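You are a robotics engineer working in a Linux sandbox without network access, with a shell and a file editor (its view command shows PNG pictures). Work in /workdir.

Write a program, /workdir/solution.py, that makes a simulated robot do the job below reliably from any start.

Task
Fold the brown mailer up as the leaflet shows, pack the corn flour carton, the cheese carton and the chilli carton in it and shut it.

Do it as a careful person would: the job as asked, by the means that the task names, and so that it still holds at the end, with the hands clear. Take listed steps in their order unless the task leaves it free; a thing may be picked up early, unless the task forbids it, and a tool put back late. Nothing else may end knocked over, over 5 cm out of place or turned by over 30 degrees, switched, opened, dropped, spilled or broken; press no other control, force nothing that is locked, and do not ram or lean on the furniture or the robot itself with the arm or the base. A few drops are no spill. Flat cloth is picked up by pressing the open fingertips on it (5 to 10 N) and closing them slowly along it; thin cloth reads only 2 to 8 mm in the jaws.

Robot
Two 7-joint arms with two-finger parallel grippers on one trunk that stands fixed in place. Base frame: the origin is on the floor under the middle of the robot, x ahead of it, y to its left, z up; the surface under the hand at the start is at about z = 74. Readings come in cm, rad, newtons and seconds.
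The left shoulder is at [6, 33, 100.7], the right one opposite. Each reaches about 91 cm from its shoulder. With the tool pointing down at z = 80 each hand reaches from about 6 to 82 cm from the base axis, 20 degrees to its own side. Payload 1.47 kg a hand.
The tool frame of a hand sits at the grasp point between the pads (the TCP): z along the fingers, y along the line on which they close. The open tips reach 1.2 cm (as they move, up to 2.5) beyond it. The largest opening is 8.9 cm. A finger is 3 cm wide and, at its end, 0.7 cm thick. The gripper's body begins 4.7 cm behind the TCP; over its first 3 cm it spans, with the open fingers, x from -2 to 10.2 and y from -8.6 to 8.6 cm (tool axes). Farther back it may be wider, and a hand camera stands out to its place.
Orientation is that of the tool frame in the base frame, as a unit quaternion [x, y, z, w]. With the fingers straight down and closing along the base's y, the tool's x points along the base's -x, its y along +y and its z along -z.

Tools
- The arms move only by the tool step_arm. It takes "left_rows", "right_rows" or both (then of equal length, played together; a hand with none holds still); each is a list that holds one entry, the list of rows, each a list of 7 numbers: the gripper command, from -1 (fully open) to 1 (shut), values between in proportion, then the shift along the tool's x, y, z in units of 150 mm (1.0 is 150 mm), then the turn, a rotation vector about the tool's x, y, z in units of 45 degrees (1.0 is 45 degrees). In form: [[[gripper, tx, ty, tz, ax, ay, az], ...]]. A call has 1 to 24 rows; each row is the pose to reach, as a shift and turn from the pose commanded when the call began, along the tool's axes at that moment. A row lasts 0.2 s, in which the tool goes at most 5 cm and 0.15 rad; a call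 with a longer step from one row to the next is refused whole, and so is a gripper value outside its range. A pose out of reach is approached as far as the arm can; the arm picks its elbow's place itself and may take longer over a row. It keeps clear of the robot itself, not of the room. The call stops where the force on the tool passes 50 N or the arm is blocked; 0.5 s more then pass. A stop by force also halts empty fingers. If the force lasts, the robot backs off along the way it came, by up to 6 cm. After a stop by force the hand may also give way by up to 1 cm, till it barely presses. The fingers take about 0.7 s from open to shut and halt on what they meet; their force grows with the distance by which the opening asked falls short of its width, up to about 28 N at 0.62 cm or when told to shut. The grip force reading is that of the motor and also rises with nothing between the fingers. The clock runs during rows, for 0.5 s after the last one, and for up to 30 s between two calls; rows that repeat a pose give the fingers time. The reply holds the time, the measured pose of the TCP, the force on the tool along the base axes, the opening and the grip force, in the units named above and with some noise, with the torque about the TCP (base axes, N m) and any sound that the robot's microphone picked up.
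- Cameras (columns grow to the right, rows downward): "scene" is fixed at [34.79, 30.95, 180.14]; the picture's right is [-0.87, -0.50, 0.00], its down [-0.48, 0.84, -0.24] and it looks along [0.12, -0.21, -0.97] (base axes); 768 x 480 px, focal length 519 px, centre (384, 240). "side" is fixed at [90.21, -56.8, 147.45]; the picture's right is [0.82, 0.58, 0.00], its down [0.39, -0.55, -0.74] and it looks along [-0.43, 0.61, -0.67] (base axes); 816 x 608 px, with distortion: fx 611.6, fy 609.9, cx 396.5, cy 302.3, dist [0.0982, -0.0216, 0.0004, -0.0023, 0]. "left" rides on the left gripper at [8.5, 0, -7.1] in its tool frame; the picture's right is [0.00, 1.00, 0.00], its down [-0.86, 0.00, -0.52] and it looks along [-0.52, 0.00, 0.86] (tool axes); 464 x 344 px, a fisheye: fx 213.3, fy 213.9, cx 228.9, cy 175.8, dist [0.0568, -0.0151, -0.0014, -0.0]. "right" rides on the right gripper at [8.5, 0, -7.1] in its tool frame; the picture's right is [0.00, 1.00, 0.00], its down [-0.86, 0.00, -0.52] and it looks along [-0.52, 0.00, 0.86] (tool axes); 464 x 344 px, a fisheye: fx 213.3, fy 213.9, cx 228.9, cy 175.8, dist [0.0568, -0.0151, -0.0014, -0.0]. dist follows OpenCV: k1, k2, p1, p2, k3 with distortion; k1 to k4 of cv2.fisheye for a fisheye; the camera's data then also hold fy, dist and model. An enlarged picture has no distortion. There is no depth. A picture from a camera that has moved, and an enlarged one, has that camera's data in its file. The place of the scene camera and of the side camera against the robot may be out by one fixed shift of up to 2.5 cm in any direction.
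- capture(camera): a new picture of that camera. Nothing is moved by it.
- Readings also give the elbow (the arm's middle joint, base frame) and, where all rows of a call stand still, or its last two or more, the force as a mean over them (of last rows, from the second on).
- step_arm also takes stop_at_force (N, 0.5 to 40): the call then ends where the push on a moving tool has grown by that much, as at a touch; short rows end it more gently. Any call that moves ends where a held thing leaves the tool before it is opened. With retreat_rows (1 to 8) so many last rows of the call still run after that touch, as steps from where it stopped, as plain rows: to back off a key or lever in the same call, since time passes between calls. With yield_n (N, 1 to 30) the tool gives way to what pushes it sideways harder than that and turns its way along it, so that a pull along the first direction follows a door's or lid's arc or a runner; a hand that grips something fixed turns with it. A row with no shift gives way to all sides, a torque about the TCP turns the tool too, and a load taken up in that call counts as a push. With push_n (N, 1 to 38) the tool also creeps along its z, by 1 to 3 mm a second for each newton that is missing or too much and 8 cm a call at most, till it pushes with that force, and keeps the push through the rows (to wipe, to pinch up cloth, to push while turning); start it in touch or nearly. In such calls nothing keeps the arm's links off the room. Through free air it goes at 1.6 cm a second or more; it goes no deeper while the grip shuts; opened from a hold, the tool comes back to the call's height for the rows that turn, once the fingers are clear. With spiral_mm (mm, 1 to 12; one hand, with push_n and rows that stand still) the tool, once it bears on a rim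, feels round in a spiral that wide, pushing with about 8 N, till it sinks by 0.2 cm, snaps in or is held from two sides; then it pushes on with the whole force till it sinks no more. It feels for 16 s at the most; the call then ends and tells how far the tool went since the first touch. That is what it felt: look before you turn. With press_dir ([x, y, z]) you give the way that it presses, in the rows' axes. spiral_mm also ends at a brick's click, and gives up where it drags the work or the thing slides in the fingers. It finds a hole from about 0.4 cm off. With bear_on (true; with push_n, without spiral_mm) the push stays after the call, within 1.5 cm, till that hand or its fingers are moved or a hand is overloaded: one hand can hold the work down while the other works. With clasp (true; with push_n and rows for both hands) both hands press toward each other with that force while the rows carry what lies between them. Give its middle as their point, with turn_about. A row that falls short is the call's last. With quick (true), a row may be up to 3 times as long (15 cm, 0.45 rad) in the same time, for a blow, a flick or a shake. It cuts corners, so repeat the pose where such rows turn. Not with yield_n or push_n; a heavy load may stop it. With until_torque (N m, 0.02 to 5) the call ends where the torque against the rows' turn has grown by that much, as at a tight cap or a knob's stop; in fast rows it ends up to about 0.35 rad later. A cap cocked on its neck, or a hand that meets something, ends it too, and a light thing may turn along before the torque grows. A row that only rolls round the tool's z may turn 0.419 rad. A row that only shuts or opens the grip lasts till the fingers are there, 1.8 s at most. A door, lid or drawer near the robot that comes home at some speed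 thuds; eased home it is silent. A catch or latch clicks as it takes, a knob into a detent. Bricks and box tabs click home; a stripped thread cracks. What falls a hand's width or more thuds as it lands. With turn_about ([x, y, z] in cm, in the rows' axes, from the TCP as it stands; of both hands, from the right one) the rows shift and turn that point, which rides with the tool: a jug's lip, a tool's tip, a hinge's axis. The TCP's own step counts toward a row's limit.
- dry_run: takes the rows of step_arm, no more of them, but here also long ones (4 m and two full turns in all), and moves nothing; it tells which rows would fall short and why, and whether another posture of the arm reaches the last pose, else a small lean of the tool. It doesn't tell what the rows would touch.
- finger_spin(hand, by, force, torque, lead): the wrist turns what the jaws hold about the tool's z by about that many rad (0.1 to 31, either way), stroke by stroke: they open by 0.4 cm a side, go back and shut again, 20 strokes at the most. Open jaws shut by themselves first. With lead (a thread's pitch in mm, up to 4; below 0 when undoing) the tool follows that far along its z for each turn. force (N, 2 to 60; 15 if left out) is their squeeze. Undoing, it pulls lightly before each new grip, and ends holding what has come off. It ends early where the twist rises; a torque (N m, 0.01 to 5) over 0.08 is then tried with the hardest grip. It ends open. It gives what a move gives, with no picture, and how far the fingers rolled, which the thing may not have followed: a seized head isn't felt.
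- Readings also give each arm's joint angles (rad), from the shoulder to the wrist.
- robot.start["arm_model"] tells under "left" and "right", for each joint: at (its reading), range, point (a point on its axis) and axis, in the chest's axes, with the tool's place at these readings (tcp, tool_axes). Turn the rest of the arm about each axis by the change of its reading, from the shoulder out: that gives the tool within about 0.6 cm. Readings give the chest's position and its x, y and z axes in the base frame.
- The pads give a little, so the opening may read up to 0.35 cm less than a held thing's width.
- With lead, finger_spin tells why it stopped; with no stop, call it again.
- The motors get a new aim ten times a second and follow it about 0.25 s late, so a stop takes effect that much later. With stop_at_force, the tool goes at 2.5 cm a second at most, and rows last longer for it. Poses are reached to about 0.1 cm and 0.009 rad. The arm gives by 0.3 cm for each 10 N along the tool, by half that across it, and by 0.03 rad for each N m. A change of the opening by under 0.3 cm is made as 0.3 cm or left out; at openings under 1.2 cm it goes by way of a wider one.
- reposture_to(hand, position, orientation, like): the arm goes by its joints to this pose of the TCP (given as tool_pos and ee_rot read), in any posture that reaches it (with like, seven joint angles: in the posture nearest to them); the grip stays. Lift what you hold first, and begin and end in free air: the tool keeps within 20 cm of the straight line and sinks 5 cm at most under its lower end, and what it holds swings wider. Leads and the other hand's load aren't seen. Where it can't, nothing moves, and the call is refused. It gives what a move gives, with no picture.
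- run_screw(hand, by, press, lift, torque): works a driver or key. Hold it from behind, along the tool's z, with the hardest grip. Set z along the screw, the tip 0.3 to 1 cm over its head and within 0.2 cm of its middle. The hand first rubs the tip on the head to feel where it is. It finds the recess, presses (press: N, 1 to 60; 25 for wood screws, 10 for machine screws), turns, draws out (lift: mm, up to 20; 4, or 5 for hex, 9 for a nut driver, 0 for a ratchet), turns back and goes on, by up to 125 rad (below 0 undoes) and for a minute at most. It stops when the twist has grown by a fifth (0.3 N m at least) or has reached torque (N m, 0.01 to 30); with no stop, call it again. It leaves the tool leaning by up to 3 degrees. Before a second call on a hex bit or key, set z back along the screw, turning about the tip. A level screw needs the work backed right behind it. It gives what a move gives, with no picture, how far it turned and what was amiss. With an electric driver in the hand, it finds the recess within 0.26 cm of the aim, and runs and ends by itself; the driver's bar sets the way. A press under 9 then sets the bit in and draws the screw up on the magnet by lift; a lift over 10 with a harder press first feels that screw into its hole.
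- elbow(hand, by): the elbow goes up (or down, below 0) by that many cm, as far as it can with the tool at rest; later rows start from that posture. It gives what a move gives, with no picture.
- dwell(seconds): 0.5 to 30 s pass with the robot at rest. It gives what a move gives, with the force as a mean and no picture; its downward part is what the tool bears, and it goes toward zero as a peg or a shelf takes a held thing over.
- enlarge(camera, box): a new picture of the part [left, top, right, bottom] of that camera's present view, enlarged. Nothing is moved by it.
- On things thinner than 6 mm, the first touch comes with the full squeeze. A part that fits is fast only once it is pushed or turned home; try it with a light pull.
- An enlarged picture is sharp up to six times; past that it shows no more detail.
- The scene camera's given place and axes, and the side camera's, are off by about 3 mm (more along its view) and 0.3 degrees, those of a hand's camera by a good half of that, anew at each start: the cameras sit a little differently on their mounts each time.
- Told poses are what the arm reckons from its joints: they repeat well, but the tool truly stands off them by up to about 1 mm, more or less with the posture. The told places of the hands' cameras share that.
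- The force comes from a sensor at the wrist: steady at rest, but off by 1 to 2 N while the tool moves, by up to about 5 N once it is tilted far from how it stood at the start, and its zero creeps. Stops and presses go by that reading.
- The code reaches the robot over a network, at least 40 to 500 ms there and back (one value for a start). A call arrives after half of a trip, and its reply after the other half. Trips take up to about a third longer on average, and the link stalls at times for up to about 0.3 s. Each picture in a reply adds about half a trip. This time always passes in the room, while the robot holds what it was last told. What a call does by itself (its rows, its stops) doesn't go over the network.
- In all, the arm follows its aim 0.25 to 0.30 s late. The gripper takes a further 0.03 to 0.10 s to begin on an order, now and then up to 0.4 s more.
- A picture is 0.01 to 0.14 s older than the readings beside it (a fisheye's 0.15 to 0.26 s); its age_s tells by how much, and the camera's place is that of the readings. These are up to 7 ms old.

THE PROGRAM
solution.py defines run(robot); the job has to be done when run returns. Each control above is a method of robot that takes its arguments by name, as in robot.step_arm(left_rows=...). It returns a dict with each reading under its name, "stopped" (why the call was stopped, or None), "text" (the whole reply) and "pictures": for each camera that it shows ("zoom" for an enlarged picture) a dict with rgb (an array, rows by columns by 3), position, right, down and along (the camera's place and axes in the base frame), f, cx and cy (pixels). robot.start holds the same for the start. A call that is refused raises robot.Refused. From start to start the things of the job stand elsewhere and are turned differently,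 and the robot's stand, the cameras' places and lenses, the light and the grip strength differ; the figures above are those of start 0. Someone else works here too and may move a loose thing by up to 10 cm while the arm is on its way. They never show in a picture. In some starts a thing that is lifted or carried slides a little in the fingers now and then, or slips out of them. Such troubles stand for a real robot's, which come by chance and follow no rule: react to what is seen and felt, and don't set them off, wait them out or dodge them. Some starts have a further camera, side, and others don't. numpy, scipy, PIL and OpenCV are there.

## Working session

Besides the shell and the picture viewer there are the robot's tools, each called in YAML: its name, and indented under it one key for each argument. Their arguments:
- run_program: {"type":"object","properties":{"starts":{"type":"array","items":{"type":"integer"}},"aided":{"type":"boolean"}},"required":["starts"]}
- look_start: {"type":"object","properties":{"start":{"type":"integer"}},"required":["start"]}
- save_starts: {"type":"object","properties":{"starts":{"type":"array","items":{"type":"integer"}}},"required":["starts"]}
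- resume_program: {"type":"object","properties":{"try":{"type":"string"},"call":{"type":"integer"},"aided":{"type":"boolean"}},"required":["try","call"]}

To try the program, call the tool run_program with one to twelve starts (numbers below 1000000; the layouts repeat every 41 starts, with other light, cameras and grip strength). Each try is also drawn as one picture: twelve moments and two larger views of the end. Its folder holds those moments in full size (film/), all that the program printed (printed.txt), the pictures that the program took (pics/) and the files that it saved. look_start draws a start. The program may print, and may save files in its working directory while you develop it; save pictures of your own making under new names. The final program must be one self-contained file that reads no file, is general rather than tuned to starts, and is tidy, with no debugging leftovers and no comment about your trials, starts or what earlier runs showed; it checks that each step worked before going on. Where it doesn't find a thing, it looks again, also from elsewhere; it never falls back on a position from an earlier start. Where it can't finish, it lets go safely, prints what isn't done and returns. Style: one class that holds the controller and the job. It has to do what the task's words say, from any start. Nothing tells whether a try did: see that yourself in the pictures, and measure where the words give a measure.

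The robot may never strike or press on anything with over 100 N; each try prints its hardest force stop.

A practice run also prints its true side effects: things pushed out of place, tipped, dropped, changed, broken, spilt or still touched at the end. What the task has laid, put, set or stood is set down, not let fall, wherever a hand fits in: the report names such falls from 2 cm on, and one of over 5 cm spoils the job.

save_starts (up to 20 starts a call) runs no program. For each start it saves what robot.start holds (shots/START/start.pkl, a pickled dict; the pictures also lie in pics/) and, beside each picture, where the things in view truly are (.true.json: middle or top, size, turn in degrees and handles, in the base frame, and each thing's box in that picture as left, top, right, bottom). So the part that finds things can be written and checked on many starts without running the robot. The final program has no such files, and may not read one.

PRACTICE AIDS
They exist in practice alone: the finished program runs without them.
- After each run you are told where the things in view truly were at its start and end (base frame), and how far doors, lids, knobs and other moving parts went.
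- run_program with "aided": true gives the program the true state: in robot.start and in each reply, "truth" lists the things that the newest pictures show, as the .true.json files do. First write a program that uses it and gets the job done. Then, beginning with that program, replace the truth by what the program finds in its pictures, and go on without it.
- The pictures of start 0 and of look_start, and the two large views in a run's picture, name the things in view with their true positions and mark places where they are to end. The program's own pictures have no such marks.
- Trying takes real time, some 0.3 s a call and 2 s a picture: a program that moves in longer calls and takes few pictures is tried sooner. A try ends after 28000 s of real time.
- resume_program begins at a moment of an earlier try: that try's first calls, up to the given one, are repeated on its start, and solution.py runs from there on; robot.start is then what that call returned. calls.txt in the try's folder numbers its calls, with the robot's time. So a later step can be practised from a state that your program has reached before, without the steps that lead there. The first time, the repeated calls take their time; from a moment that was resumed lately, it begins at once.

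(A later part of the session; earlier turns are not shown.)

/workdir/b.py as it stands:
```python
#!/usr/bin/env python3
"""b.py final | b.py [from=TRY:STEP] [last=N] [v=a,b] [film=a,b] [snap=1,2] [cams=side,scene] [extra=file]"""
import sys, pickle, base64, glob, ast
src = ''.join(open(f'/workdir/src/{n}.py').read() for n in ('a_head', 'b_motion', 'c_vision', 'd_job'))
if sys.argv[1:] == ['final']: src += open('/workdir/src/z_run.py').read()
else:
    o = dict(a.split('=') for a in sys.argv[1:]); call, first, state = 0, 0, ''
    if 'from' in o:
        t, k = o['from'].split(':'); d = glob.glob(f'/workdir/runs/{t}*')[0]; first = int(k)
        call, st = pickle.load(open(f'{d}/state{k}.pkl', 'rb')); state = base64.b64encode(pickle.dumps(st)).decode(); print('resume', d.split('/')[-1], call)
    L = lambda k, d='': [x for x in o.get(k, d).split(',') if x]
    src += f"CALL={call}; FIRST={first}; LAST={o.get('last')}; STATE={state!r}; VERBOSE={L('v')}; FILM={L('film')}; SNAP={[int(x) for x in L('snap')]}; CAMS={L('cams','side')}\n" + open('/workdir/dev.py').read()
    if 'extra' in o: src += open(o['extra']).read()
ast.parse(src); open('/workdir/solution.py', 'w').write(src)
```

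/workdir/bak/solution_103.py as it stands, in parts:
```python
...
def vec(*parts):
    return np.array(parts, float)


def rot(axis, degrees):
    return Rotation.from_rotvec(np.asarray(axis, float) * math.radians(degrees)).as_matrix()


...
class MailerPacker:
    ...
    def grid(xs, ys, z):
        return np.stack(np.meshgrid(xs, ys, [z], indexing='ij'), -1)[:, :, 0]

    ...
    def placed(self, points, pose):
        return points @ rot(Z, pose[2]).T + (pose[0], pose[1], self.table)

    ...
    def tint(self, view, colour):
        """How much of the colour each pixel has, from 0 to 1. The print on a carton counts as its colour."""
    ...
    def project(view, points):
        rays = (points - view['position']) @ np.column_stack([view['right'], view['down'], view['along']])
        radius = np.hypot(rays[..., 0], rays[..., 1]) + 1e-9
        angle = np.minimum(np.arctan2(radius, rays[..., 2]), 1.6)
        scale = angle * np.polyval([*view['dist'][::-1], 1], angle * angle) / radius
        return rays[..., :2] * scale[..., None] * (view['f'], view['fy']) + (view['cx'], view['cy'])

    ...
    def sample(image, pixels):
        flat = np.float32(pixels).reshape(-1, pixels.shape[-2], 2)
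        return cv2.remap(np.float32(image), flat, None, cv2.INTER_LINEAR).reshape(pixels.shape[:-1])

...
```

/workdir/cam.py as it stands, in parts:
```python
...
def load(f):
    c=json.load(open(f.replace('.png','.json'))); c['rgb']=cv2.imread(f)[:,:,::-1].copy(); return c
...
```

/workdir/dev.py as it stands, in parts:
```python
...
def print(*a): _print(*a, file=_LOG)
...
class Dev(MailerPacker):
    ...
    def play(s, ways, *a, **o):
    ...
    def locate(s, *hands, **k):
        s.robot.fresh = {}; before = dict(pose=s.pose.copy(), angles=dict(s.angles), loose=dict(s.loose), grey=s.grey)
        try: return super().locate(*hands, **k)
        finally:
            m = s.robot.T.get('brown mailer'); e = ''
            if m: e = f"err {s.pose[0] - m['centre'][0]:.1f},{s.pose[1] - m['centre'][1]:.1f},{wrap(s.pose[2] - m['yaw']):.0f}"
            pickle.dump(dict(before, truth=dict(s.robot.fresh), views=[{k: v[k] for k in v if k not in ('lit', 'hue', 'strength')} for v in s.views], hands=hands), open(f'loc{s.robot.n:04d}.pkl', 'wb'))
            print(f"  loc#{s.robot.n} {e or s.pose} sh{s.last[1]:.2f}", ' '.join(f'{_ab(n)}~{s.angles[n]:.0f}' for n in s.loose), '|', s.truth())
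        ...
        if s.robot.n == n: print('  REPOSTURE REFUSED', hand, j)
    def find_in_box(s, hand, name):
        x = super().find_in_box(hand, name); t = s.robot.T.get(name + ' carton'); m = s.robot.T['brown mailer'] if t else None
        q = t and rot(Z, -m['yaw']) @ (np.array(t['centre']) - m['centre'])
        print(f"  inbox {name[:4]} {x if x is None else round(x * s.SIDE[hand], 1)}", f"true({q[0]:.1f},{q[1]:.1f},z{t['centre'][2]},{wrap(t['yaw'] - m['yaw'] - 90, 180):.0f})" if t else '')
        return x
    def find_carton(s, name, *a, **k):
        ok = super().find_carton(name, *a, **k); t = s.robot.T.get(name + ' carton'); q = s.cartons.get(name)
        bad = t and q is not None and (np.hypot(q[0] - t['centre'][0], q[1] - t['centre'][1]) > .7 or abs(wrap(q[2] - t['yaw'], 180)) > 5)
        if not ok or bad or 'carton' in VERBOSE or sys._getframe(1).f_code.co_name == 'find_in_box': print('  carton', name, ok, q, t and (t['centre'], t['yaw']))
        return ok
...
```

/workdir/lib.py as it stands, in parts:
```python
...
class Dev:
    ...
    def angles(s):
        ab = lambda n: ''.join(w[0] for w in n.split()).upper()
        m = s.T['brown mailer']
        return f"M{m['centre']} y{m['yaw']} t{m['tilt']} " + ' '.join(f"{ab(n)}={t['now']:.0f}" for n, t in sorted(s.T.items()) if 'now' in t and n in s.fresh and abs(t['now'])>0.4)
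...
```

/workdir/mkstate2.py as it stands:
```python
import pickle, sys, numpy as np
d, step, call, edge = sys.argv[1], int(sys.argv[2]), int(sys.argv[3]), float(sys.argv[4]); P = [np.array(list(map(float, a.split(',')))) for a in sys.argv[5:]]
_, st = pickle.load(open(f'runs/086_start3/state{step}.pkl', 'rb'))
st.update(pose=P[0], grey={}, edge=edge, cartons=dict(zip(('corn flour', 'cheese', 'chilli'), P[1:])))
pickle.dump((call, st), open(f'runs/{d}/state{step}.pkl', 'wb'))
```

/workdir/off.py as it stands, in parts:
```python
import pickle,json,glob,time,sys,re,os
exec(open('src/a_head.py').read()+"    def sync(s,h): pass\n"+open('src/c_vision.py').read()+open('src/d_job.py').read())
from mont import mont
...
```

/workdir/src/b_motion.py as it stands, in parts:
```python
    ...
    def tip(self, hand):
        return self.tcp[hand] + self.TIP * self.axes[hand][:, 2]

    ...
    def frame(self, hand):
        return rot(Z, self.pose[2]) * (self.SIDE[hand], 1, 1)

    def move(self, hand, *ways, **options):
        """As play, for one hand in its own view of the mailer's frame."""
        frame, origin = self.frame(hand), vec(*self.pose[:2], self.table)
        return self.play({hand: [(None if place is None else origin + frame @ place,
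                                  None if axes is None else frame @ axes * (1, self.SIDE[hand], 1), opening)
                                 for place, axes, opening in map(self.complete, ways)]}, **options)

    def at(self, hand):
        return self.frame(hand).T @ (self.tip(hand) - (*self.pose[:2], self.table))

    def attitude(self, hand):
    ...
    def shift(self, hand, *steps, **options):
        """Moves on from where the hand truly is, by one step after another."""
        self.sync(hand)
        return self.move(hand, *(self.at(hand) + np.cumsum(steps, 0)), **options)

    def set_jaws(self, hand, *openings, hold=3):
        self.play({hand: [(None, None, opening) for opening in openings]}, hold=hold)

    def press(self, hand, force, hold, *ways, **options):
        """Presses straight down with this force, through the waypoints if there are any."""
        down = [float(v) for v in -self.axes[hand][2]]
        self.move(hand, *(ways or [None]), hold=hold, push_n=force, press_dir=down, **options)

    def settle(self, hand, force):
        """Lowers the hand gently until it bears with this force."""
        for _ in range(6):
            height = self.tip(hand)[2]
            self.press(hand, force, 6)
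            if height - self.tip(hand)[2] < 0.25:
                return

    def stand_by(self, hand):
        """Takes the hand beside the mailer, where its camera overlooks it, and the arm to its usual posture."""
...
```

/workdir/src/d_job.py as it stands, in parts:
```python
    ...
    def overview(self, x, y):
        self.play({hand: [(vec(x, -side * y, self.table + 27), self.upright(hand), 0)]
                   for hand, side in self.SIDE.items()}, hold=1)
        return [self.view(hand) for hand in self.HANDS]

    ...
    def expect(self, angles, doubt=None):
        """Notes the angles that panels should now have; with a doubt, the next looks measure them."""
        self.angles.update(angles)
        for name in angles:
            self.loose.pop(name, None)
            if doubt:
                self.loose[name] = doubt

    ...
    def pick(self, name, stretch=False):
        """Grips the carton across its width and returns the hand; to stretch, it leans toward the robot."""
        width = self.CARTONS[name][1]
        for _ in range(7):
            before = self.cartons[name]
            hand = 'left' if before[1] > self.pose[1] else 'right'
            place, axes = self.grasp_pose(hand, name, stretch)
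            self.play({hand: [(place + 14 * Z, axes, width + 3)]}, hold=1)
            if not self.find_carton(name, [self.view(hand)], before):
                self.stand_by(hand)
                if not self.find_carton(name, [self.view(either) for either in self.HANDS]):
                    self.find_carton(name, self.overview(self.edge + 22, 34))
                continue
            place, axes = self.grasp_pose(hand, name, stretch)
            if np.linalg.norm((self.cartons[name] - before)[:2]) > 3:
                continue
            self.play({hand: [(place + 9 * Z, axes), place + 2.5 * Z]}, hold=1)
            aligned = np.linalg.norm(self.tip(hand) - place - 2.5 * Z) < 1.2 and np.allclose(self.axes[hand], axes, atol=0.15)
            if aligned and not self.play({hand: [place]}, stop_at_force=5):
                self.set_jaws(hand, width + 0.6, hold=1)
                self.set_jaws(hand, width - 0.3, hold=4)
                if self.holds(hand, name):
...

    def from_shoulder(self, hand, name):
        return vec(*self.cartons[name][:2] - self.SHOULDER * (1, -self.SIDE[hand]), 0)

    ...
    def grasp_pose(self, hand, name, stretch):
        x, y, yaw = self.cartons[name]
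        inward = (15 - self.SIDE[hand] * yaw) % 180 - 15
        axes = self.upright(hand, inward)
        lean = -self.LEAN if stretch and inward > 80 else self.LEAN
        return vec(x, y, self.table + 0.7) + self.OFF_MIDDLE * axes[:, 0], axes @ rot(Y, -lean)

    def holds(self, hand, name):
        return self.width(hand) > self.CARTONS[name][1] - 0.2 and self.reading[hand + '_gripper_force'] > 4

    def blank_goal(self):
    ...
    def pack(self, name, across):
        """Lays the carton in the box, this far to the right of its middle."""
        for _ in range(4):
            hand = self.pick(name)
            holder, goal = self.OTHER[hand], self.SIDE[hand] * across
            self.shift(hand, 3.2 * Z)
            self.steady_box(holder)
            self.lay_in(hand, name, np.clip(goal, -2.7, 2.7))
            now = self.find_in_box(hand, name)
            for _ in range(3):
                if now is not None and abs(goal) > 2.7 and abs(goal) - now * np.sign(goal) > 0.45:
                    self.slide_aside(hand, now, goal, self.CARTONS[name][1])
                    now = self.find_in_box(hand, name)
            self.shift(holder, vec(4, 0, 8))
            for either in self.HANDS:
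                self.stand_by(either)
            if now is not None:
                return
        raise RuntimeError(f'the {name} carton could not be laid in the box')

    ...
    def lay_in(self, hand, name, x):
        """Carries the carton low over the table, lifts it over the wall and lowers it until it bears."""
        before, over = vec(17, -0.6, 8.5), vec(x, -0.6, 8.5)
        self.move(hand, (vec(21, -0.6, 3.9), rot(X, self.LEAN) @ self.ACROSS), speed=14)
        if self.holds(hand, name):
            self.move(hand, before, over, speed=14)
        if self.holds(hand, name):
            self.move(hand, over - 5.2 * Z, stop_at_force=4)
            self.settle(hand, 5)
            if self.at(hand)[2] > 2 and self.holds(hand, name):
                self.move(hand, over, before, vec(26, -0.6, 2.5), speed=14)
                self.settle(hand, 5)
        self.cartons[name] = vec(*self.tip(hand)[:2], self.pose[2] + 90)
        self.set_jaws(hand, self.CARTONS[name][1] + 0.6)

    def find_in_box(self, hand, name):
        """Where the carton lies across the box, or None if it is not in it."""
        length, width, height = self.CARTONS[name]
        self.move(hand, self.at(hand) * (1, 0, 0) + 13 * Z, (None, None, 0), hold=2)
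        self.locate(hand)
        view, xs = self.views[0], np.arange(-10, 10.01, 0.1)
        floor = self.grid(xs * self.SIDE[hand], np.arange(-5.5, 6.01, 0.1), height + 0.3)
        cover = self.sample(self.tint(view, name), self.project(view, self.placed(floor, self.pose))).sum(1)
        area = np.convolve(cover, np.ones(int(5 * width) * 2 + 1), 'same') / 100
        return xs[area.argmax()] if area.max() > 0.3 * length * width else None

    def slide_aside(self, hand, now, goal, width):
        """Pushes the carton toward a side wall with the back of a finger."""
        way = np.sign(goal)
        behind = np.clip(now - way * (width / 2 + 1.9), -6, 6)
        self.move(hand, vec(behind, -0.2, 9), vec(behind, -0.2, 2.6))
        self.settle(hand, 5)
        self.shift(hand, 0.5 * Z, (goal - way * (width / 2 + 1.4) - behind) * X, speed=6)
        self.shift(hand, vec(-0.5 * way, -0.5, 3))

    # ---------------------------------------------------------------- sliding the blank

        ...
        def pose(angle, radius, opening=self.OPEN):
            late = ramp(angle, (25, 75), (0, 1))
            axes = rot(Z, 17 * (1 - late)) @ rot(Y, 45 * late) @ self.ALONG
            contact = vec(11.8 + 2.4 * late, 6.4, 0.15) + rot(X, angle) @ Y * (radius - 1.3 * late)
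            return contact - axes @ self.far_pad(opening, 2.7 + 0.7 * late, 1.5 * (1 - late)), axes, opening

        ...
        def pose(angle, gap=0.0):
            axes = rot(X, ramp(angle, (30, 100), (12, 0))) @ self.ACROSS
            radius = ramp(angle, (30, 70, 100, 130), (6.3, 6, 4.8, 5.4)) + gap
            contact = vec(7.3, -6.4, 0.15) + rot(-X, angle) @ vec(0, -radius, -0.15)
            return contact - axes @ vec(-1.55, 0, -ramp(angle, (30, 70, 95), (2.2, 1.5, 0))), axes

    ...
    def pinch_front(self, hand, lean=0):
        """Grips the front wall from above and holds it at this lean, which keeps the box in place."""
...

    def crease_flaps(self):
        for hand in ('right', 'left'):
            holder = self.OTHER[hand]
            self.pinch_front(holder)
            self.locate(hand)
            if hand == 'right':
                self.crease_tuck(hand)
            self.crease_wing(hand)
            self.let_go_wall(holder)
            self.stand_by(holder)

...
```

```bash
cd /workdir
python3 - <<'E'
def sub(p, old, new):
    t=open(p).read(); assert t.count(old)==1, old; open(p,'w').write(t.replace(old,new))
D='src/d_job.py'; B='src/b_motion.py'
sub(B,'''    def at(self, hand):
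        return self.frame(hand).T @ (self.tip(hand) - (*self.pose[:2], self.table))
''','''    def local(self, hand, place):
        return self.frame(hand).T @ (place - vec(*self.pose[:2], self.table))

    def at(self, hand):
        return self.local(hand, self.tip(hand))
''')
sub(D,'''        return self.width(hand) > self.CARTONS[name][1] - 0.2 and self.reading[hand + '_gripper_force'] > 4
''','''        return -0.2 < self.width(hand) - self.CARTONS[name][1] < 0.4 and self.reading[hand + '_gripper_force'] > 1
''')
sub(D,'''            place, axes = self.grasp_pose(hand, name, stretch)
            self.play({hand: [(place + 14 * Z, axes, width + 3)]}, hold=1)
            if not self.find_carton(name, [self.view(hand)], before):
                self.stand_by(hand)
                if not self.find_carton(name, [self.view(either) for either in self.HANDS]):
                    self.find_carton(name, self.overview(self.edge + 22, 34))
                continue
''','''            place, axes = self.grasp_pose(hand, name, stretch)
            self.play({hand: [(place + 14 * Z, axes, width + 3)]}, hold=1)
            if not self.find_carton(name, [self.view(hand)], before):
                self.look_for(hand, name)
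                continue
''')
sub(D,'''            before = self.cartons[name]
            hand = 'left' if before[1] > self.pose[1] else 'right'
''','''            hand = 'left' if self.cartons[name][1] > self.pose[1] else 'right'
            self.draw_clear(hand, name)
            before = self.cartons[name]
''')
sub(D,'''    def from_shoulder(self, hand, name):
''','''    def look_for(self, hand, name):
        """Looks for a carton that has gone from its place: round about first, then all over the table."""
        self.stand_by(hand)
        view = self.view(hand)
        return (self.find_carton(name, [view], self.cartons[name])
                or self.find_carton(name, [view, self.view(self.OTHER[hand])])
                or self.find_carton(name, self.overview(self.edge + 22, 34)))

    def drag(self, hand, start, end):
        """Draws a carton along under the shut fingertips."""
        self.move(hand, (vec(*start, 13), rot(X, self.LEAN) @ self.ACROSS, 0), vec(*start, 5.5))
        self.settle(hand, 6)
        self.press(hand, 6, 1, vec(*end, self.at(hand)[2]), speed=5)
        self.shift(hand, 3 * Z)

    def draw_clear(self, hand, name):
        """Makes room for the fingers if the carton lies close beside the box."""
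        x, y, _ = self.local(hand, self.placed(0 * Z, self.cartons[name]))
        if self.angles[f'{hand} outer'] > 80 and 11 < x < 21 and abs(y) < 12:
            self.drag(hand, (x, min(y, 1.5)), (25, min(y, 1.5)))
            self.cartons[name] = vec(*self.tip(hand)[:2], self.cartons[name][2])

    def from_shoulder(self, hand, name):
''')
sub(D,'''            now = self.find_in_box(hand, name)
            for _ in range(3):
                if now is not None and abs(goal) > 2.7 and abs(goal) - now * np.sign(goal) > 0.45:
                    self.slide_aside(hand, now, goal, self.CARTONS[name][1])
                    now = self.find_in_box(hand, name)
            self.shift(holder, vec(4, 0, 8))
            for either in self.HANDS:
                self.stand_by(either)
            if now is not None:
                return
''','''            packed = self.arrange(hand, name, goal)
            self.shift(holder, vec(4, 0, 8))
            for either in self.HANDS:
                self.stand_by(either)
            if packed:
                return
            self.cartons[name] = vec(*self.tip(hand)[:2], self.pose[2] + 90)
''')
sub(D,'''        self.cartons[name] = vec(*self.tip(hand)[:2], self.pose[2] + 90)
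        self.set_jaws(hand, self.CARTONS[name][1] + 0.6)
''','''        self.set_jaws(hand, self.CARTONS[name][1] + 0.6)

    def arrange(self, hand, name, goal):
        """Brings the carton to its place, clear of where the tuck and the wings go. Returns whether it is in the box."""
        length, width, _ = self.CARTONS[name]
        for _ in range(5):
            found = self.find_in_box(hand, name)
            if found is None:
                return False
            x, y = found
            if y - length / 2 < -5.1 or abs(x) + width / 2 > 9.4:
                self.drag(hand, found, (np.clip(x, width / 2 - 8.7, 8.7 - width / 2), 0.7))
            elif abs(goal) > 2.7 and abs(goal) - x * np.sign(goal) > 0.45:
                self.slide_aside(hand, x, np.clip(y, -1, 1.2), goal, width)
            else:
                break
        return True
''')
t=open(D).read(); a=t.index('    def find_in_box'); b=t.index('        self.settle(hand, 5)\n        self.shift(hand, 0.5 * Z')
open(D,'w').write(t[:a]+'''    def find_in_box(self, hand, name):
        """Where the carton's middle lies in the box, or None. The front wall may hide its near end."""
        length, width, height = self.CARTONS[name]
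        self.move(hand, self.at(hand) * (1, 0, 0) + 13 * Z, (None, None, 0), hold=2)
        self.locate(hand)
        view, xs, ys = self.views[0], np.arange(-10, 10.01, 0.1), np.arange(-5.5, 6.51, 0.1)
        floor = self.grid(xs * self.SIDE[hand], ys, height + 0.3)
        cover = self.sample(self.tint(view, name), self.project(view, self.placed(floor, self.pose)))
        area = np.convolve(cover.sum(1), np.ones(int(5 * width) * 2 + 1), 'same') / 100
        if area.max() < 0.3 * length * width:
            return None
        x = xs[area.argmax()]
        along = cover[abs(xs - x) < width / 2].mean(0)
        return x, ys[along > 0.3 * along.max()].max() - length / 2

    def slide_aside(self, hand, x, y, goal, width):
        """Pushes the carton toward a side wall with the back of a finger."""
        way = np.sign(goal)
        behind = np.clip(x - way * (width / 2 + 1.9), -6, 6)
        self.move(hand, vec(behind, y, 9), vec(behind, y, 2.6))
'''+t[b:])
sub('dev.py',"{x if x is None else round(x * s.SIDE[hand], 1)}","{x if x is None else vec(x[0] * s.SIDE[hand], x[1])}")
E
sed -n '205,250p' runs/103_start63/calls.txt | sed 's/ s step_arm//' | tr '\n' ';'; echo
cat > oy.py <<'E'
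import json, sys, glob, os, importlib.util, numpy as np
from PIL import Image
np.set_printoptions(precision=1, suppress=True)
ns = {}; exec(''.join(open(f'src/{n}.py').read() for n in ('a_head', 'b_motion', 'c_vision', 'd_job')), ns)
T = {'098_start32': ((43.4,-4.4,-89),(43.5,2.0),(43.2,-10.8),(43.6,-5.3)), '098_start33': ((45.9,-3.7,-87),(45.2,2.7),(46.8,-10.3),(46.5,-4.3)),
 '098_start34': ((45,-3.3,-86),(44.8,3),(45.9,-9.9),(45.3,-3.4)), '099_start35': ((47.8,-3.1,-91),(47.8,3.2),(48,-9.7),(48.4,-3.3)),
 '099_start36': ((44.1,-3.6,-88),(44.9,2.6),(44.7,-10.4),(44.3,-4.3)), '102_start37': ((46,-3.3,-88),(46.6,2.9),(46.4,-9.9),(46.4,-3.3)),
 '102_start38': ((46.5,-3.7,-87),(46.2,2.7),(46.9,-10.3),(46.9,-4.1)), '102_start39': ((47.8,-3.6,-89),(47.8,2.8),(48.2,-10.2),(48.1,-4.1)),
 '102_start40': ((47,-2.5,-90),(47.5,3.8),(47.1,-9.1),(47,-2.6)), '103_start62': ((45.3,-3.7,-89),(45.5,2.6),(45.2,-10.2),(45.2,-4.1)),
 '103_start63': ((42.4,-3.4,-89),(41.2,2.7),(42.8,-10),(43,-3.8)), '103_start65': ((51,-3.8,-90),(51.8,2.5),(50.9,-10.7),(50.6,-4.3)),
 '103_start42': ((43.2,-3.5,-87),(42.8,2.4),(43.6,-10.4),(43.2,-4.3)), '103_start50': ((45.7,-3.1,-87),(45.5,3.2),(46.4,-9.8),(46.3,-3.3)),
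 '103_start59': ((50.8,-3.4,-91),(51.7,2.9),(50.7,-10),(50.8,-3.9))}
def pic(f):
    d = json.load(open(f[:-4] + '.json')); d = {k: np.array(v) if isinstance(v, list) else v for k, v in d.items()}; d['rgb'] = np.array(Image.open(f).convert('RGB')); return d
class R:
    start = {f'{h}_{k}': v for h in ('left', 'right') for k, v in (('tool_pos', [0, 0, 0]), ('ee_rot', [0, 1, 0, 0]), ('width', 0))}
    def capture(s, camera): return {'pictures': {camera: pic(s.f)}}
for d, (box, *cs) in T.items():
    r = R(); s = ns['MailerPacker'](r); s.move = lambda *a, **k: None; out = []
    fs = {h: sorted(glob.glob(f'runs/{d}/pics/*_{h}.png')) for h in s.HANDS}
    for h in s.HANDS:
        r.f = fs[h][1]; s.view(h); s.expect({f'{h} {p}': 90 for p in ('outer', 'top', 'inner', 'front ear', 'back ear')})
    s.expect({'front': 90, 'back': 89}); s.expect({'lid': 0}, 4)
    for name, c, h in zip(s.CARTONS, cs, ('left', 'right', 'right')):
        r.f = [f for f in fs[h] if abs((p := pic(f)['position'])[1] - box[1]) < 5 and 94.5 < p[2] < 96][-1]; s.pose = np.array(box, float)
        x, y = s.find_in_box(h, name); s.pose = np.array(box, float); t = s.local(h, np.array([*c, 74]))[:2]
        out.append(f'{name[:4]} y={t[1]:.1f} err {x - t[0]:.1f},{y - t[1]:.1f}')
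    print(d[4:], ' | '.join(out))
E
python3 oy.py; ./b.py from=103_start45:11 last=14 v=drag cams=scene
```

```text
205 442.6;206 444.6;207 446.7;208 449.9;209 452.8;210 453.8;211 455.2;212 456.6;213 458.1;214 459.9;215 461.2 s reposture_to;216 462.8;217 464.6;218 465.9 s reposture_to;219 466.0 s capture;220 466.2 s capture;221 468.3;222 468.4 s capture;223 470.8;224 472.4;225 473.6;226 475.4;227 476.3;228 476.4 s capture;229 478.9;230 480.9;231 482.9;232 485.2;233 487.9;234 490.6;235 492.6;236 494.6;237 496.7;238 498.7;239 501.3;240 501.4 s capture;241 503.8;242 505.8;243 507.9;244 509.5;245 510.5;246 512.3;247 512.4 s capture;248 513.7;249 516.0;250 517.3 s reposture_to;
start32 corn y=0.2 err -0.3,0.4 | chee y=-0.3 err -0.1,0.2 | chil y=0.2 err -0.0,-0.3
start33 corn y=-0.4 err -0.2,0.4 | chee y=0.6 err -0.1,-0.1 | chil y=0.6 err -0.1,-0.3
start34 corn y=0.2 err -0.2,-0.1 | chee y=0.4 err -0.1,0.1 | chil y=0.3 err -0.0,0.0
start35 corn y=-0.1 err -0.2,-0.2 | chee y=0.3 err -0.2,-0.2 | chil y=0.6 err -0.1,-0.1
start36 corn y=1.0 err -0.1,-0.4 | chee y=0.4 err -0.2,-0.2 | chil y=0.2 err 0.1,-0.4
start37 corn y=0.8 err 0.1,-0.7 | chee y=0.2 err -0.2,-0.1 | chil y=0.4 err 0.1,-0.3
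start38 corn y=0.0 err -0.0,0.1 | chee y=0.1 err -0.3,-0.1 | chil y=0.4 err -0.0,-0.2
start39 corn y=0.1 err -0.1,0.1 | chee y=0.3 err -0.3,0.5 | chil y=0.3 err -0.3,0.3
start40 corn y=0.5 err -0.1,-0.2 | chee y=0.1 err -0.2,-0.2 | chil y=-0.0 err -0.0,-0.2
start62 corn y=0.3 err -0.2,0.1 | chee y=-0.2 err -0.2,0.2 | chil y=-0.1 err -0.1,0.0
start63 corn y=-1.1 err -0.1,0.8 | chee y=0.3 err -0.4,0.1 | chil y=0.6 err -0.1,-0.2
start65 corn y=0.8 err -0.3,0.1 | chee y=-0.1 err -0.3,0.1 | chil y=-0.4 err -0.1,-0.0
start42 corn y=-0.1 err -0.0,-0.0 | chee y=0.0 err -0.3,-0.1 | chil y=-0.0 err -0.1,-0.2
start50 corn y=0.1 err -0.0,-0.1 | chee y=0.3 err -0.3,-0.1 | chil y=0.6 err -0.1,-0.3
start59 corn y=0.8 err -0.1,-0.1 | chee y=0.0 err -0.2,-0.3 | chil y=0.0 err 0.1,-0.2
resume 103_start45 212
```

resume_program:
  try: "103_start45"
  call: 212
  aided: true

```text
start 45: the program ran to its end; ended at 680 s after 114 calls; force stops 0; side effects: none; picture: runs/106_start45/film.png
truly, at the start (base frame, cm): brown mailer middle [50.1, 6.3, 74.1], turned -76.0 degrees; corn flour carton middle [52.9, 39.4, 75.0], turned -48.0 degrees; brown mailer inside top [50.5, 6.4, 74.3], turned -76.0 degrees; cheese carton middle [46.7, -38.4, 74.9], turned 112.0 degrees; chilli carton middle [64.1, -35.6, 74.9], turned -41.0 degrees; brown mailer right inner wall middle [55.3, -14.3, 74.1], turned to 0.0 degrees (shut 90.0, open 0.0); brown mailer right front ear middle [44.1, -9.0, 74.1], turned to -0.0 degrees (shut 90.0, open 0.0); brown mailer right wall top middle [54.4, -10.9, 74.1], turned to 0.0 degrees (shut 90.0, open 0.0); brown mailer right outer wall middle [53.5, -7.4, 74.1], turned to 0.0 degrees (shut 90.0, open 0.0); brown mailer left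 front ear middle [37.6, 16.9, 74.1], turned to -0.0 degrees (shut 90.0, open 0.0); brown mailer front wall middle [40.8, 3.9, 74.1], turned to 0.0 degrees (shut 90.0, open 0.0); brown mailer left outer wall middle [46.7, 20.0, 74.1], turned to 0.0 degrees (shut 90.0, open 0.0); brown mailer left wall top middle [45.8, 23.4, 74.1], turned to 0.0 degrees (shut 90.0, open 0.0); brown mailer left inner wall middle [45.0, 26.9, 74.1], turned to 0.0 degrees (shut 90.0, open 0.0); brown mailer right back ear middle [62.6, -4.4, 74.1], turned to 0.0 degrees (shut 90.0, open 0.0); brown mailer left back ear middle [56.1, 21.6, 74.1], turned to 0.0 degrees (shut 90.0, open 0.0)
truly, at the end (base frame, cm): brown mailer middle [47.4, -2.8, 74.1], turned -89.0 degrees; corn flour carton middle [47.9, 3.4, 75.3], turned 179.0 degrees; brown mailer inside top [47.8, -2.8, 74.3], turned -89.0 degrees; cheese carton middle [47.6, -9.2, 75.2], turned -178.0 degrees; chilli carton middle [47.4, -2.8, 75.2], turned 2.0 degrees; brown mailer left lid wing middle [53.9, 9.4, 87.0], turned to -0.7 degrees (shut 90.0, open 0.0); brown mailer right lid wing middle [54.2, -14.8, 87.0], turned to 1.2 degrees (shut 90.0, open 0.0); brown mailer left wall top middle [47.3, 7.7, 80.6], turned to 91.6 degrees (shut 90.0, open 0.0); brown mailer right wall top middle [47.6, -13.3, 80.7], turned to 88.6 degrees (shut 90.0, open 0.0); brown mailer left outer wall middle [47.3, 8.1, 77.4], turned to 89.6 degrees (shut 90.0, open 0.0); brown mailer right outer wall middle [47.6, -13.6, 77.4], turned to 89.6 degrees (shut 90.0, open 0.0); brown mailer left inner wall middle [47.3, 7.4, 77.4], turned to 87.8 degrees (shut 90.0, open 0.0); brown mailer right inner wall middle [47.6, -12.9, 77.5], turned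 to 90.8 degrees (shut 90.0, open 0.0); brown mailer tuck flap middle [54.3, -2.7, 96.0], turned to -0.0 degrees (shut 90.0, open 0.0); brown mailer lid middle [54.1, -2.7, 86.9], turned to -1.0 degrees (shut 90.0, open 0.0); brown mailer front wall middle [41.0, -2.9, 77.4], turned to 89.4 degrees (shut 90.0, open 0.0)
truly, parts that move: brown mailer right inner wall turns from 90 (shut) to 0 (open) degrees: 0 at the start, 0 to 90.9 on the way, 90.8 at the end; brown mailer right front ear turns from 90 (shut) to 0 (open) degrees: -0 at the start, -0 to 89.6 on the way, 89.6 at the end; brown mailer right wall top turns from 90 (shut) to 0 (open) degrees: 0 at the start, 0 to 88.6 on the way, 88.6 at the end; brown mailer right outer wall turns from 90 (shut) to 0 (open) degrees: 0 at the start, 0 to 90.4 on the way, 89.6 at the end; brown mailer left front ear turns from 90 (shut) to 0 (open) degrees: -0 at the start, -0 to -0 on the way, -0 at the end; brown mailer front wall turns from 90 (shut) to 0 (open) degrees: 0 at the start, 0 to 89.4 on the way, 89.4 at the end; brown mailer left outer wall turns from 90 (shut) to 0 (open) degrees: 0 at the start, 0 to 90.4 on the way, 89.6 at the end; brown mailer left wall top turns from 90 (shut) to 0 (open) degrees: 0 at the start, 0 to 91.7 on the way, 91.6 at the end
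```

```bash
cd /workdir; cut -c1-210 runs/106*/log.txt; grep -h " pick:" runs/106*/full.txt | grep -v "g0\.[0-9]" | cut -c1-90
```

```text
11 packing the corn flour #212 t=0 real=0
  loc#220 err 0.1,-0.0,-1 sh0.99 L~-2 | M47.5,-2.9,-89 BW=89 FW=89 LIW=88 LOW=90 LWT=92 ROW=90 RWT=88
  loc#232 err -0.2,-0.0,-0 sh0.91 L~0 | M47.5,-2.9,-89 BW=89 FW=89 LIW=88 LWT=92 RIW=91 ROW=90 RWT=88
  inbox corn [-2.6  0.4] true(-2.6,0.4,z75.3,-1)
  loc#240 err -0.2,0.0,-0 sh0.96 L~0 | M47.5,-2.9,-89 BW=89 FW=89 LIW=88 LWT=92 RIW=91 ROW=90 RWT=89
  inbox corn [-6.1  0.5] true(-6.2,0.5,z75.3,-2)
12 packing the cheese #245 t=538 real=93
  loc#253 err -0.3,0.0,1 sh0.99 L~-1 | M47.5,-3.0,-89 FW=89 LIW=88 LOW=90 LWT=92 RIW=91 ROW=90 RWT=89
   #258 lay_in:677 r:[21.  -0.6  3.9] F[-0.1  0.4  0.4] w4.2 g0.1 ['HELD-LEFT']
  loc#261 err 0.2,-0.1,-1 sh0.97 L~-2 | M47.5,-3.0,-89 BW=89 FW=89 LBE=90 LIW=88 LOW=90 LWT=92 ROW=90 RWT=89
  inbox chee None true(29.6,-0.7,z74.9,-37)
  loc#276 err -0.2,-0.0,1 sh0.99 L~-1 | M47.5,-3.0,-89 FW=89 LIW=88 LOW=90 LWT=92 RFE=90 RIW=91 ROW=90 RWT=89
  loc#288 err 0.2,-0.2,-1 sh1.00 L~0 | M47.5,-3.0,-89 BW=89 FW=89 LIW=88 LOW=90 LWT=92 RIW=91 RWT=89
  inbox chee [ 2.5 -0.1] true(2.5,-0.0,z75.2,1)
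  loc#296 err 0.2,-0.2,-1 sh1.00 L~0 | M47.5,-3.0,-89 BW=89 FW=89 LIW=88 LOW=90 LWT=92 RIW=91 RWT=89
  inbox chee [ 6.4 -0.1] true(6.5,0.1,z75.2,1)
13 packing the chilli #301 t=635 real=222
  loc#309 err -0.2,0.0,1 sh0.99 L~-1 | M47.5,-2.9,-89 FW=89 LIW=88 LOW=90 LWT=92 RIW=91 ROW=90 RWT=89
  loc#321 err 0.2,-0.1,-1 sh0.99 L~1 | M47.5,-2.9,-89 BW=89 FW=89 LIW=88 LOW=90 LWT=92 RIW=91 RWT=89
  inbox chil [ 0.1 -0.1] true(0.1,-0.0,z75.2,1)
DONE #326 t=680 real=289
   #218 pick:542 l:[41.3  6.7  0.7] F[0.4 0.1 0.3] w4.97 g4.6  | l22[ 0.7  0.6 -0.8  2.1  
   #251 pick:542 r:[34.9 -1.5  0.7] F[-0.1  0.6  0.5] w4.49 g19.0  | r27[ 0.9  0.3 -0.9  2
   #274 pick:542 r:[29.1 -1.2  0.7] F[-0.1  0.4  0.4] w4.49 g4.7  | r25[ 1.1  0.2 -0.9  2.
   #307 pick:542 r:[35.8 16.   0.7] F[-0.2  0.3  0.5] w4.0 g5.6  | r51[ 2.3 -0.8 -2.3  1.9
```

```bash
cd /workdir; sed -n '296,356p' runs/103_start63/calls.txt | sed 's/ s step_arm//' | tr '\n' ';'; echo; grep -n "def pinch_front" -A32 src/d_job.py | cut -d- -f2-; python3 -c "
from PIL import Image, ImageDraw
fs=['357_left','376_right','380_left','388_left','389_right','402_right']
W=Image.new('RGB',(464*3,344*2))
for i,f in enumerate(fs):
    im=Image.open(f'runs/103_start63/pics/{f}.png').convert('RGB'); im=im.crop((0,70,200,218) if 'left' in f else (264,70,464,218)).resize((464,344),Image.LANCZOS); ImageDraw.Draw(im).text((2,2),f,fill='yellow')
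    W.paste(im,((i%3)*464,(i//3)*344))
W.save('v/s63.png')
"
```

```text
296 596.5;297 599.0;298 601.7;299 603.7;300 605.7;301 607.7;302 609.8;303 611.8;304 614.4;305 614.5 s capture;306 615.9;307 618.1;308 620.3;309 621.4 s reposture_to;310 621.5 s capture;311 626.3;312 630.5;313 630.6 s capture;314 635.2;315 636.8;316 642.1;317 645.1;318 646.3;319 649.7;320 654.1;321 658.7;322 661.6;323 665.4;324 667.9;325 669.2;326 672.6;327 673.6 s reposture_to;328 673.7 s capture;329 678.6;330 681.8;331 681.9 s capture;332 686.2;333 690.9;334 693.7;335 697.5;336 699.5;337 700.8;338 704.2;339 704.3 s capture;340 704.5 s capture;341 709.4;342 711.1;343 713.8;344 716.1;345 717.7;346 719.5;347 721.9;348 724.9;349 727.3;350 730.7;351 730.8 s capture;352 731.0 s capture;353 732.9;354 734.5;355 736.3;356 738.0;
512:    def pinch_front(self, hand, lean=0):
        """Grips the front wall from above and holds it at this lean, which keeps the box in place."""
        axes = rot(X, lean) @ rot(Y, 20) @ self.ALONG
        grip = vec(6, -6.4, 0.15) + rot(X, lean) @ Z * 2.85
        for _ in range(3):
            self.locate(hand)
            sag = 90 - lean - self.angles['front']
            opening, aside = ramp(sag, (0, 15), (6, self.OPEN)), -0.07 * sag * Y
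            self.move(hand, (grip + aside - 13 * axes[:, 2], axes, opening), grip + aside)
            self.move(hand, *[(grip + k * aside, None, k * opening) for k in np.linspace(0.85, 0, 7)], hold=4)
            if self.pinches_card(hand):
                self.expect({'front': 90 - lean})
                return
            self.let_go_wall(hand)
            self.stand_by(hand)
        raise RuntimeError('the front wall could not be gripped')

    def let_go_wall(self, hand):
        self.set_jaws(hand, 4, hold=2)
        self.shift(hand, vec(3, 0, 9))

    def roll_pose(self, outer, inner):
        """Jaws astride the side flap, with its outer wall and its inner wall at these angles."""
        def ray(angle):
            return rot(-Y, angle) @ X

        knee = vec(10.82, 0, 0.15) + 6.51 * ray(outer) + 0.68 * ray(outer + inner / 2)
        contact = knee + ramp(inner, (90, 150), (4.4, 5.55)) * ray(outer + inner) + 0.15 * ray(outer + inner - 90)
        tilt = rot(Y, ramp(inner, (0, 60, 90, 135, 180), (45, 45, 36, 14, 0)))
        across = tilt @ X
        contact = contact + across * 0.65 * np.clip(-4 * ray(outer + inner + 90) @ across, 0, 1)
        opening = np.clip((10.97 - contact[0]) / across[0], 0, min(ramp(inner, (0, 60), (0, 7)), 8.5))
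        axes = tilt @ rot(Z, ramp(outer, (35, 83), (-35, 0))) @ self.ACROSS
```

View /workdir/v/s63.png

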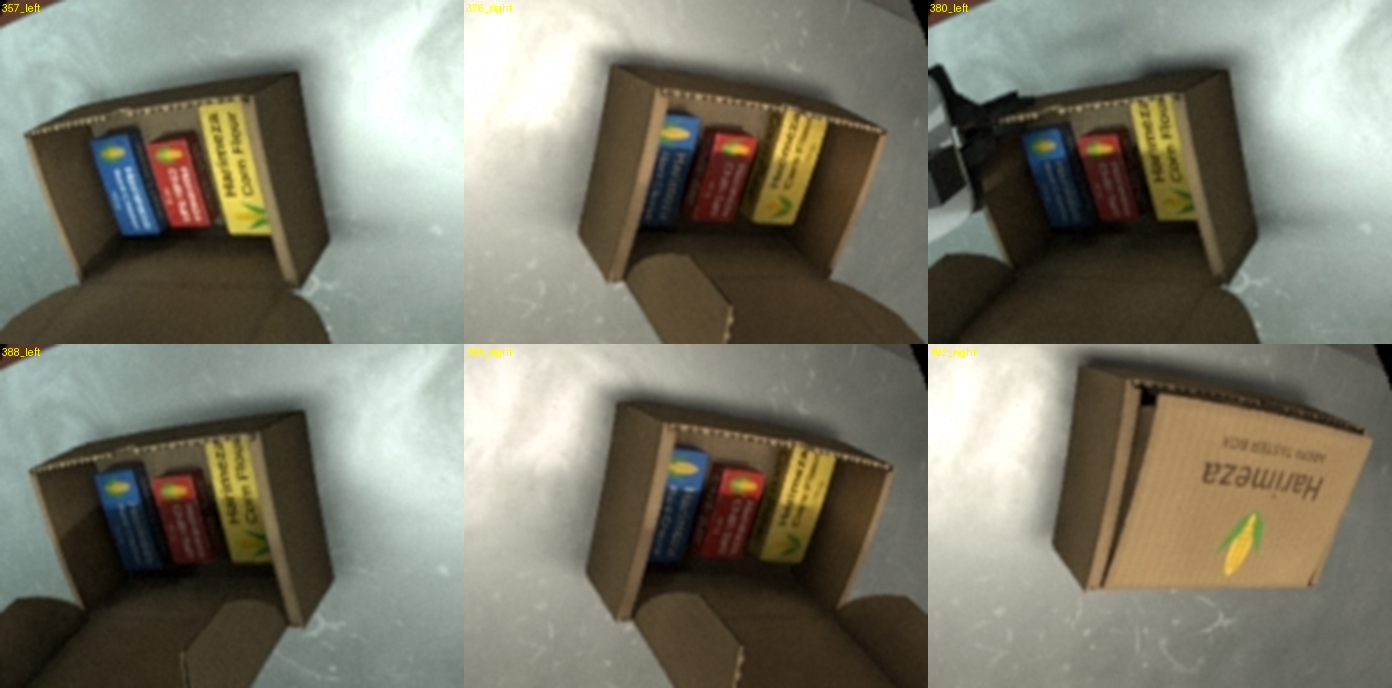

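```bash
cd /workdir
python3 - <<'E'
def sub(p, old, new):
    t=open(p).read(); assert t.count(old)==1, old; open(p,'w').write(t.replace(old,new))
D='src/d_job.py'
sub(D,"def pinch_front(self, hand, lean=0):","def pinch_front(self, hand, lean=0, height=2.85):")
sub(D,"rot(X, lean) @ Z * 2.85","rot(X, lean) @ Z * height")
sub(D,'''    def crease_flaps(self):
''','''    def crease_flaps(self):
        """Creases the tuck and the wings, while the other hand holds the front wall above the cartons."""
''')
sub(D,'''            self.pinch_front(holder)
            self.locate(hand)
            if hand == 'right':''','''            self.pinch_front(holder, height=3.8)
            self.locate(hand)
            if hand == 'right':''')
sub(D,"y - length / 2 < -5.1","y - length / 2 < -5.3")
sub(D,"self.move(hand, over - 5.2 * Z, stop_at_force=4)","self.move(hand, vec(x, -0.35, 3.3), stop_at_force=4)")
E
cat > xd.py <<'E'
_pick, _lay = Dev.pick, Dev.lay_in
def pick(s, name, **k):
    s.OFF_MIDDLE = {'corn flour': 0.0, 'cheese': -1.0, 'chilli': 0.8}[name]; return _pick(s, name, **k)
def lay(s, hand, name, x):
    if name == 'chilli' and not hasattr(s, 'once'):
        s.once = 1; s.move(hand, (vec(21, -0.6, 3.9), rot(X, 8) @ s.ACROSS), vec(14.6, -0.6, 2), vec(14.6, -0.6, 0.8), speed=10); s.set_jaws(hand, 4.6)
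        s.move(hand, vec(14.6, -0.6, 4), (vec(19.5, 0.2, 4), None, 0), vec(19.5, 0.2, 1), vec(16.6, 0.2, 1), vec(18, 0, 5), speed=8); return
    _lay(s, hand, name, x)
Dev.pick, Dev.lay_in = pick, lay
E
python3 - <<'E'
import json
for f in ('264_left','297_right','332_right'): print(json.load(open(f'/workdir/runs/103_start63/pics/{f}.json'))['position'])
E
python3 mkstate2.py 103_start63 11 220 25 42.2,-3.2,-89 52.5,39.2,-171 41.1,-38,-30 58.6,-38,-30 && ./b.py from=103_start63:11 v=drag cams=scene snap=14,15 extra=xd.py
```

```text
[41.89, 37.56, 97.2]
[32.21, -35.17, 96.73]
[48.25, -35.24, 97.0]
resume 103_start63 220
```

resume_program:
  try: "103_start63"
  call: 220
  aided: true

```text
start 63: the program ran to its end; ended at 798 s after 176 calls; force stops 0; side effects: none; picture: runs/107_start63/film.png
truly, at the start (base frame, cm): brown mailer middle [47.8, -0.3, 74.1], turned -108.0 degrees; corn flour carton middle [52.5, 39.2, 75.0], turned -171.0 degrees; brown mailer inside top [48.2, -0.5, 74.3], turned -108.0 degrees; cheese carton middle [41.1, -32.6, 74.9], turned -60.0 degrees; chilli carton middle [58.6, -37.4, 74.9], turned -129.0 degrees; brown mailer left front ear middle [43.0, 15.3, 74.1], turned to -0.0 degrees (shut 90.0, open 0.0); brown mailer left outer wall middle [52.2, 13.0, 74.1], turned to 0.0 degrees (shut 90.0, open 0.0); brown mailer right inner wall middle [41.1, -20.5, 74.1], turned to 0.0 degrees (shut 90.0, open 0.0); brown mailer left wall top middle [53.4, 16.4, 74.1], turned to 0.0 degrees (shut 90.0, open 0.0); brown mailer right wall top middle [42.3, -17.1, 74.1], turned to 0.0 degrees (shut 90.0, open 0.0); brown mailer front wall middle [38.7, 2.7, 74.1], turned to 0.0 degrees (shut 90.0, open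 0.0); brown mailer right outer wall middle [43.4, -13.7, 74.1], turned to 0.0 degrees (shut 90.0, open 0.0); brown mailer left inner wall middle [54.5, 19.8, 74.1], turned to 0.0 degrees (shut 90.0, open 0.0); brown mailer right back ear middle [52.6, -16.0, 74.1], turned to 0.0 degrees (shut 90.0, open 0.0); brown mailer right front ear middle [34.6, -10.0, 74.1], turned to -0.0 degrees (shut 90.0, open 0.0); brown mailer left back ear middle [61.0, 9.4, 74.1], turned to 0.0 degrees (shut 90.0, open 0.0)
truly, at the end (base frame, cm): brown mailer middle [45.2, -3.2, 74.1], turned -89.0 degrees; corn flour carton middle [45.9, 2.8, 75.3], turned 180.0 degrees; brown mailer inside top [45.6, -3.2, 74.3], turned -89.0 degrees; cheese carton middle [45.5, -9.8, 75.2], turned 0.0 degrees; chilli carton middle [46.2, -3.7, 75.2], turned 0.0 degrees; brown mailer left wall top middle [45.1, 7.3, 80.7], turned to 90.2 degrees (shut 90.0, open 0.0); brown mailer right wall top middle [45.4, -13.7, 80.7], turned to 88.8 degrees (shut 90.0, open 0.0); brown mailer left outer wall middle [45.1, 7.7, 77.4], turned to 89.6 degrees (shut 90.0, open 0.0); brown mailer right outer wall middle [45.4, -14.0, 77.4], turned to 89.6 degrees (shut 90.0, open 0.0); brown mailer left front ear middle [41.5, 7.3, 77.3], turned to 89.6 degrees (shut 90.0, open 0.0); brown mailer left lid wing middle [45.1, 6.5, 78.0], turned to 89.1 degrees (shut 90.0, open 0.0); brown mailer right front ear middle [41.8, -13.8, 77.3], turned to 89.6 degrees (shut 90.0, open 0.0); brown mailer left inner wall middle [45.1, 6.9, 77.4], turned to 89.2 degrees (shut 90.0, open 0.0); brown mailer right lid wing middle [45.4, -12.8, 78.0], turned to 91.8 degrees (shut 90.0, open 0.0); brown mailer right inner wall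 middle [45.4, -13.3, 77.5], turned to 90.6 degrees (shut 90.0, open 0.0); brown mailer left back ear middle [48.5, 7.4, 77.2], turned to 89.6 degrees (shut 90.0, open 0.0)
truly, parts that move: brown mailer left front ear turns from 90 (shut) to 0 (open) degrees: -0 at the start, -5.8 to 172 on the way, 89.6 at the end; brown mailer left outer wall turns from 90 (shut) to 0 (open) degrees: 0 at the start, 0 to 91.2 on the way, 89.6 at the end; brown mailer right inner wall turns from 90 (shut) to 0 (open) degrees: 0 at the start, -0.1 to 109.1 on the way, 90.6 at the end; brown mailer left wall top turns from 90 (shut) to 0 (open) degrees: 0 at the start, -0.2 to 99.3 on the way, 90.2 at the end; brown mailer right wall top turns from 90 (shut) to 0 (open) degrees: 0 at the start, -0.1 to 98.6 on the way, 88.8 at the end; brown mailer front wall turns from 90 (shut) to 0 (open) degrees: 0 at the start, 0 to 136.8 on the way, 89.2 at the end; brown mailer right outer wall turns from 90 (shut) to 0 (open) degrees: 0 at the start, 0 to 96.8 on the way, 89.6 at the end; brown mailer left inner wall turns from 90 (shut) to 0 (open) degrees: 0 at the start, 0 to 108.4 on the way, 89.2 at the end
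```

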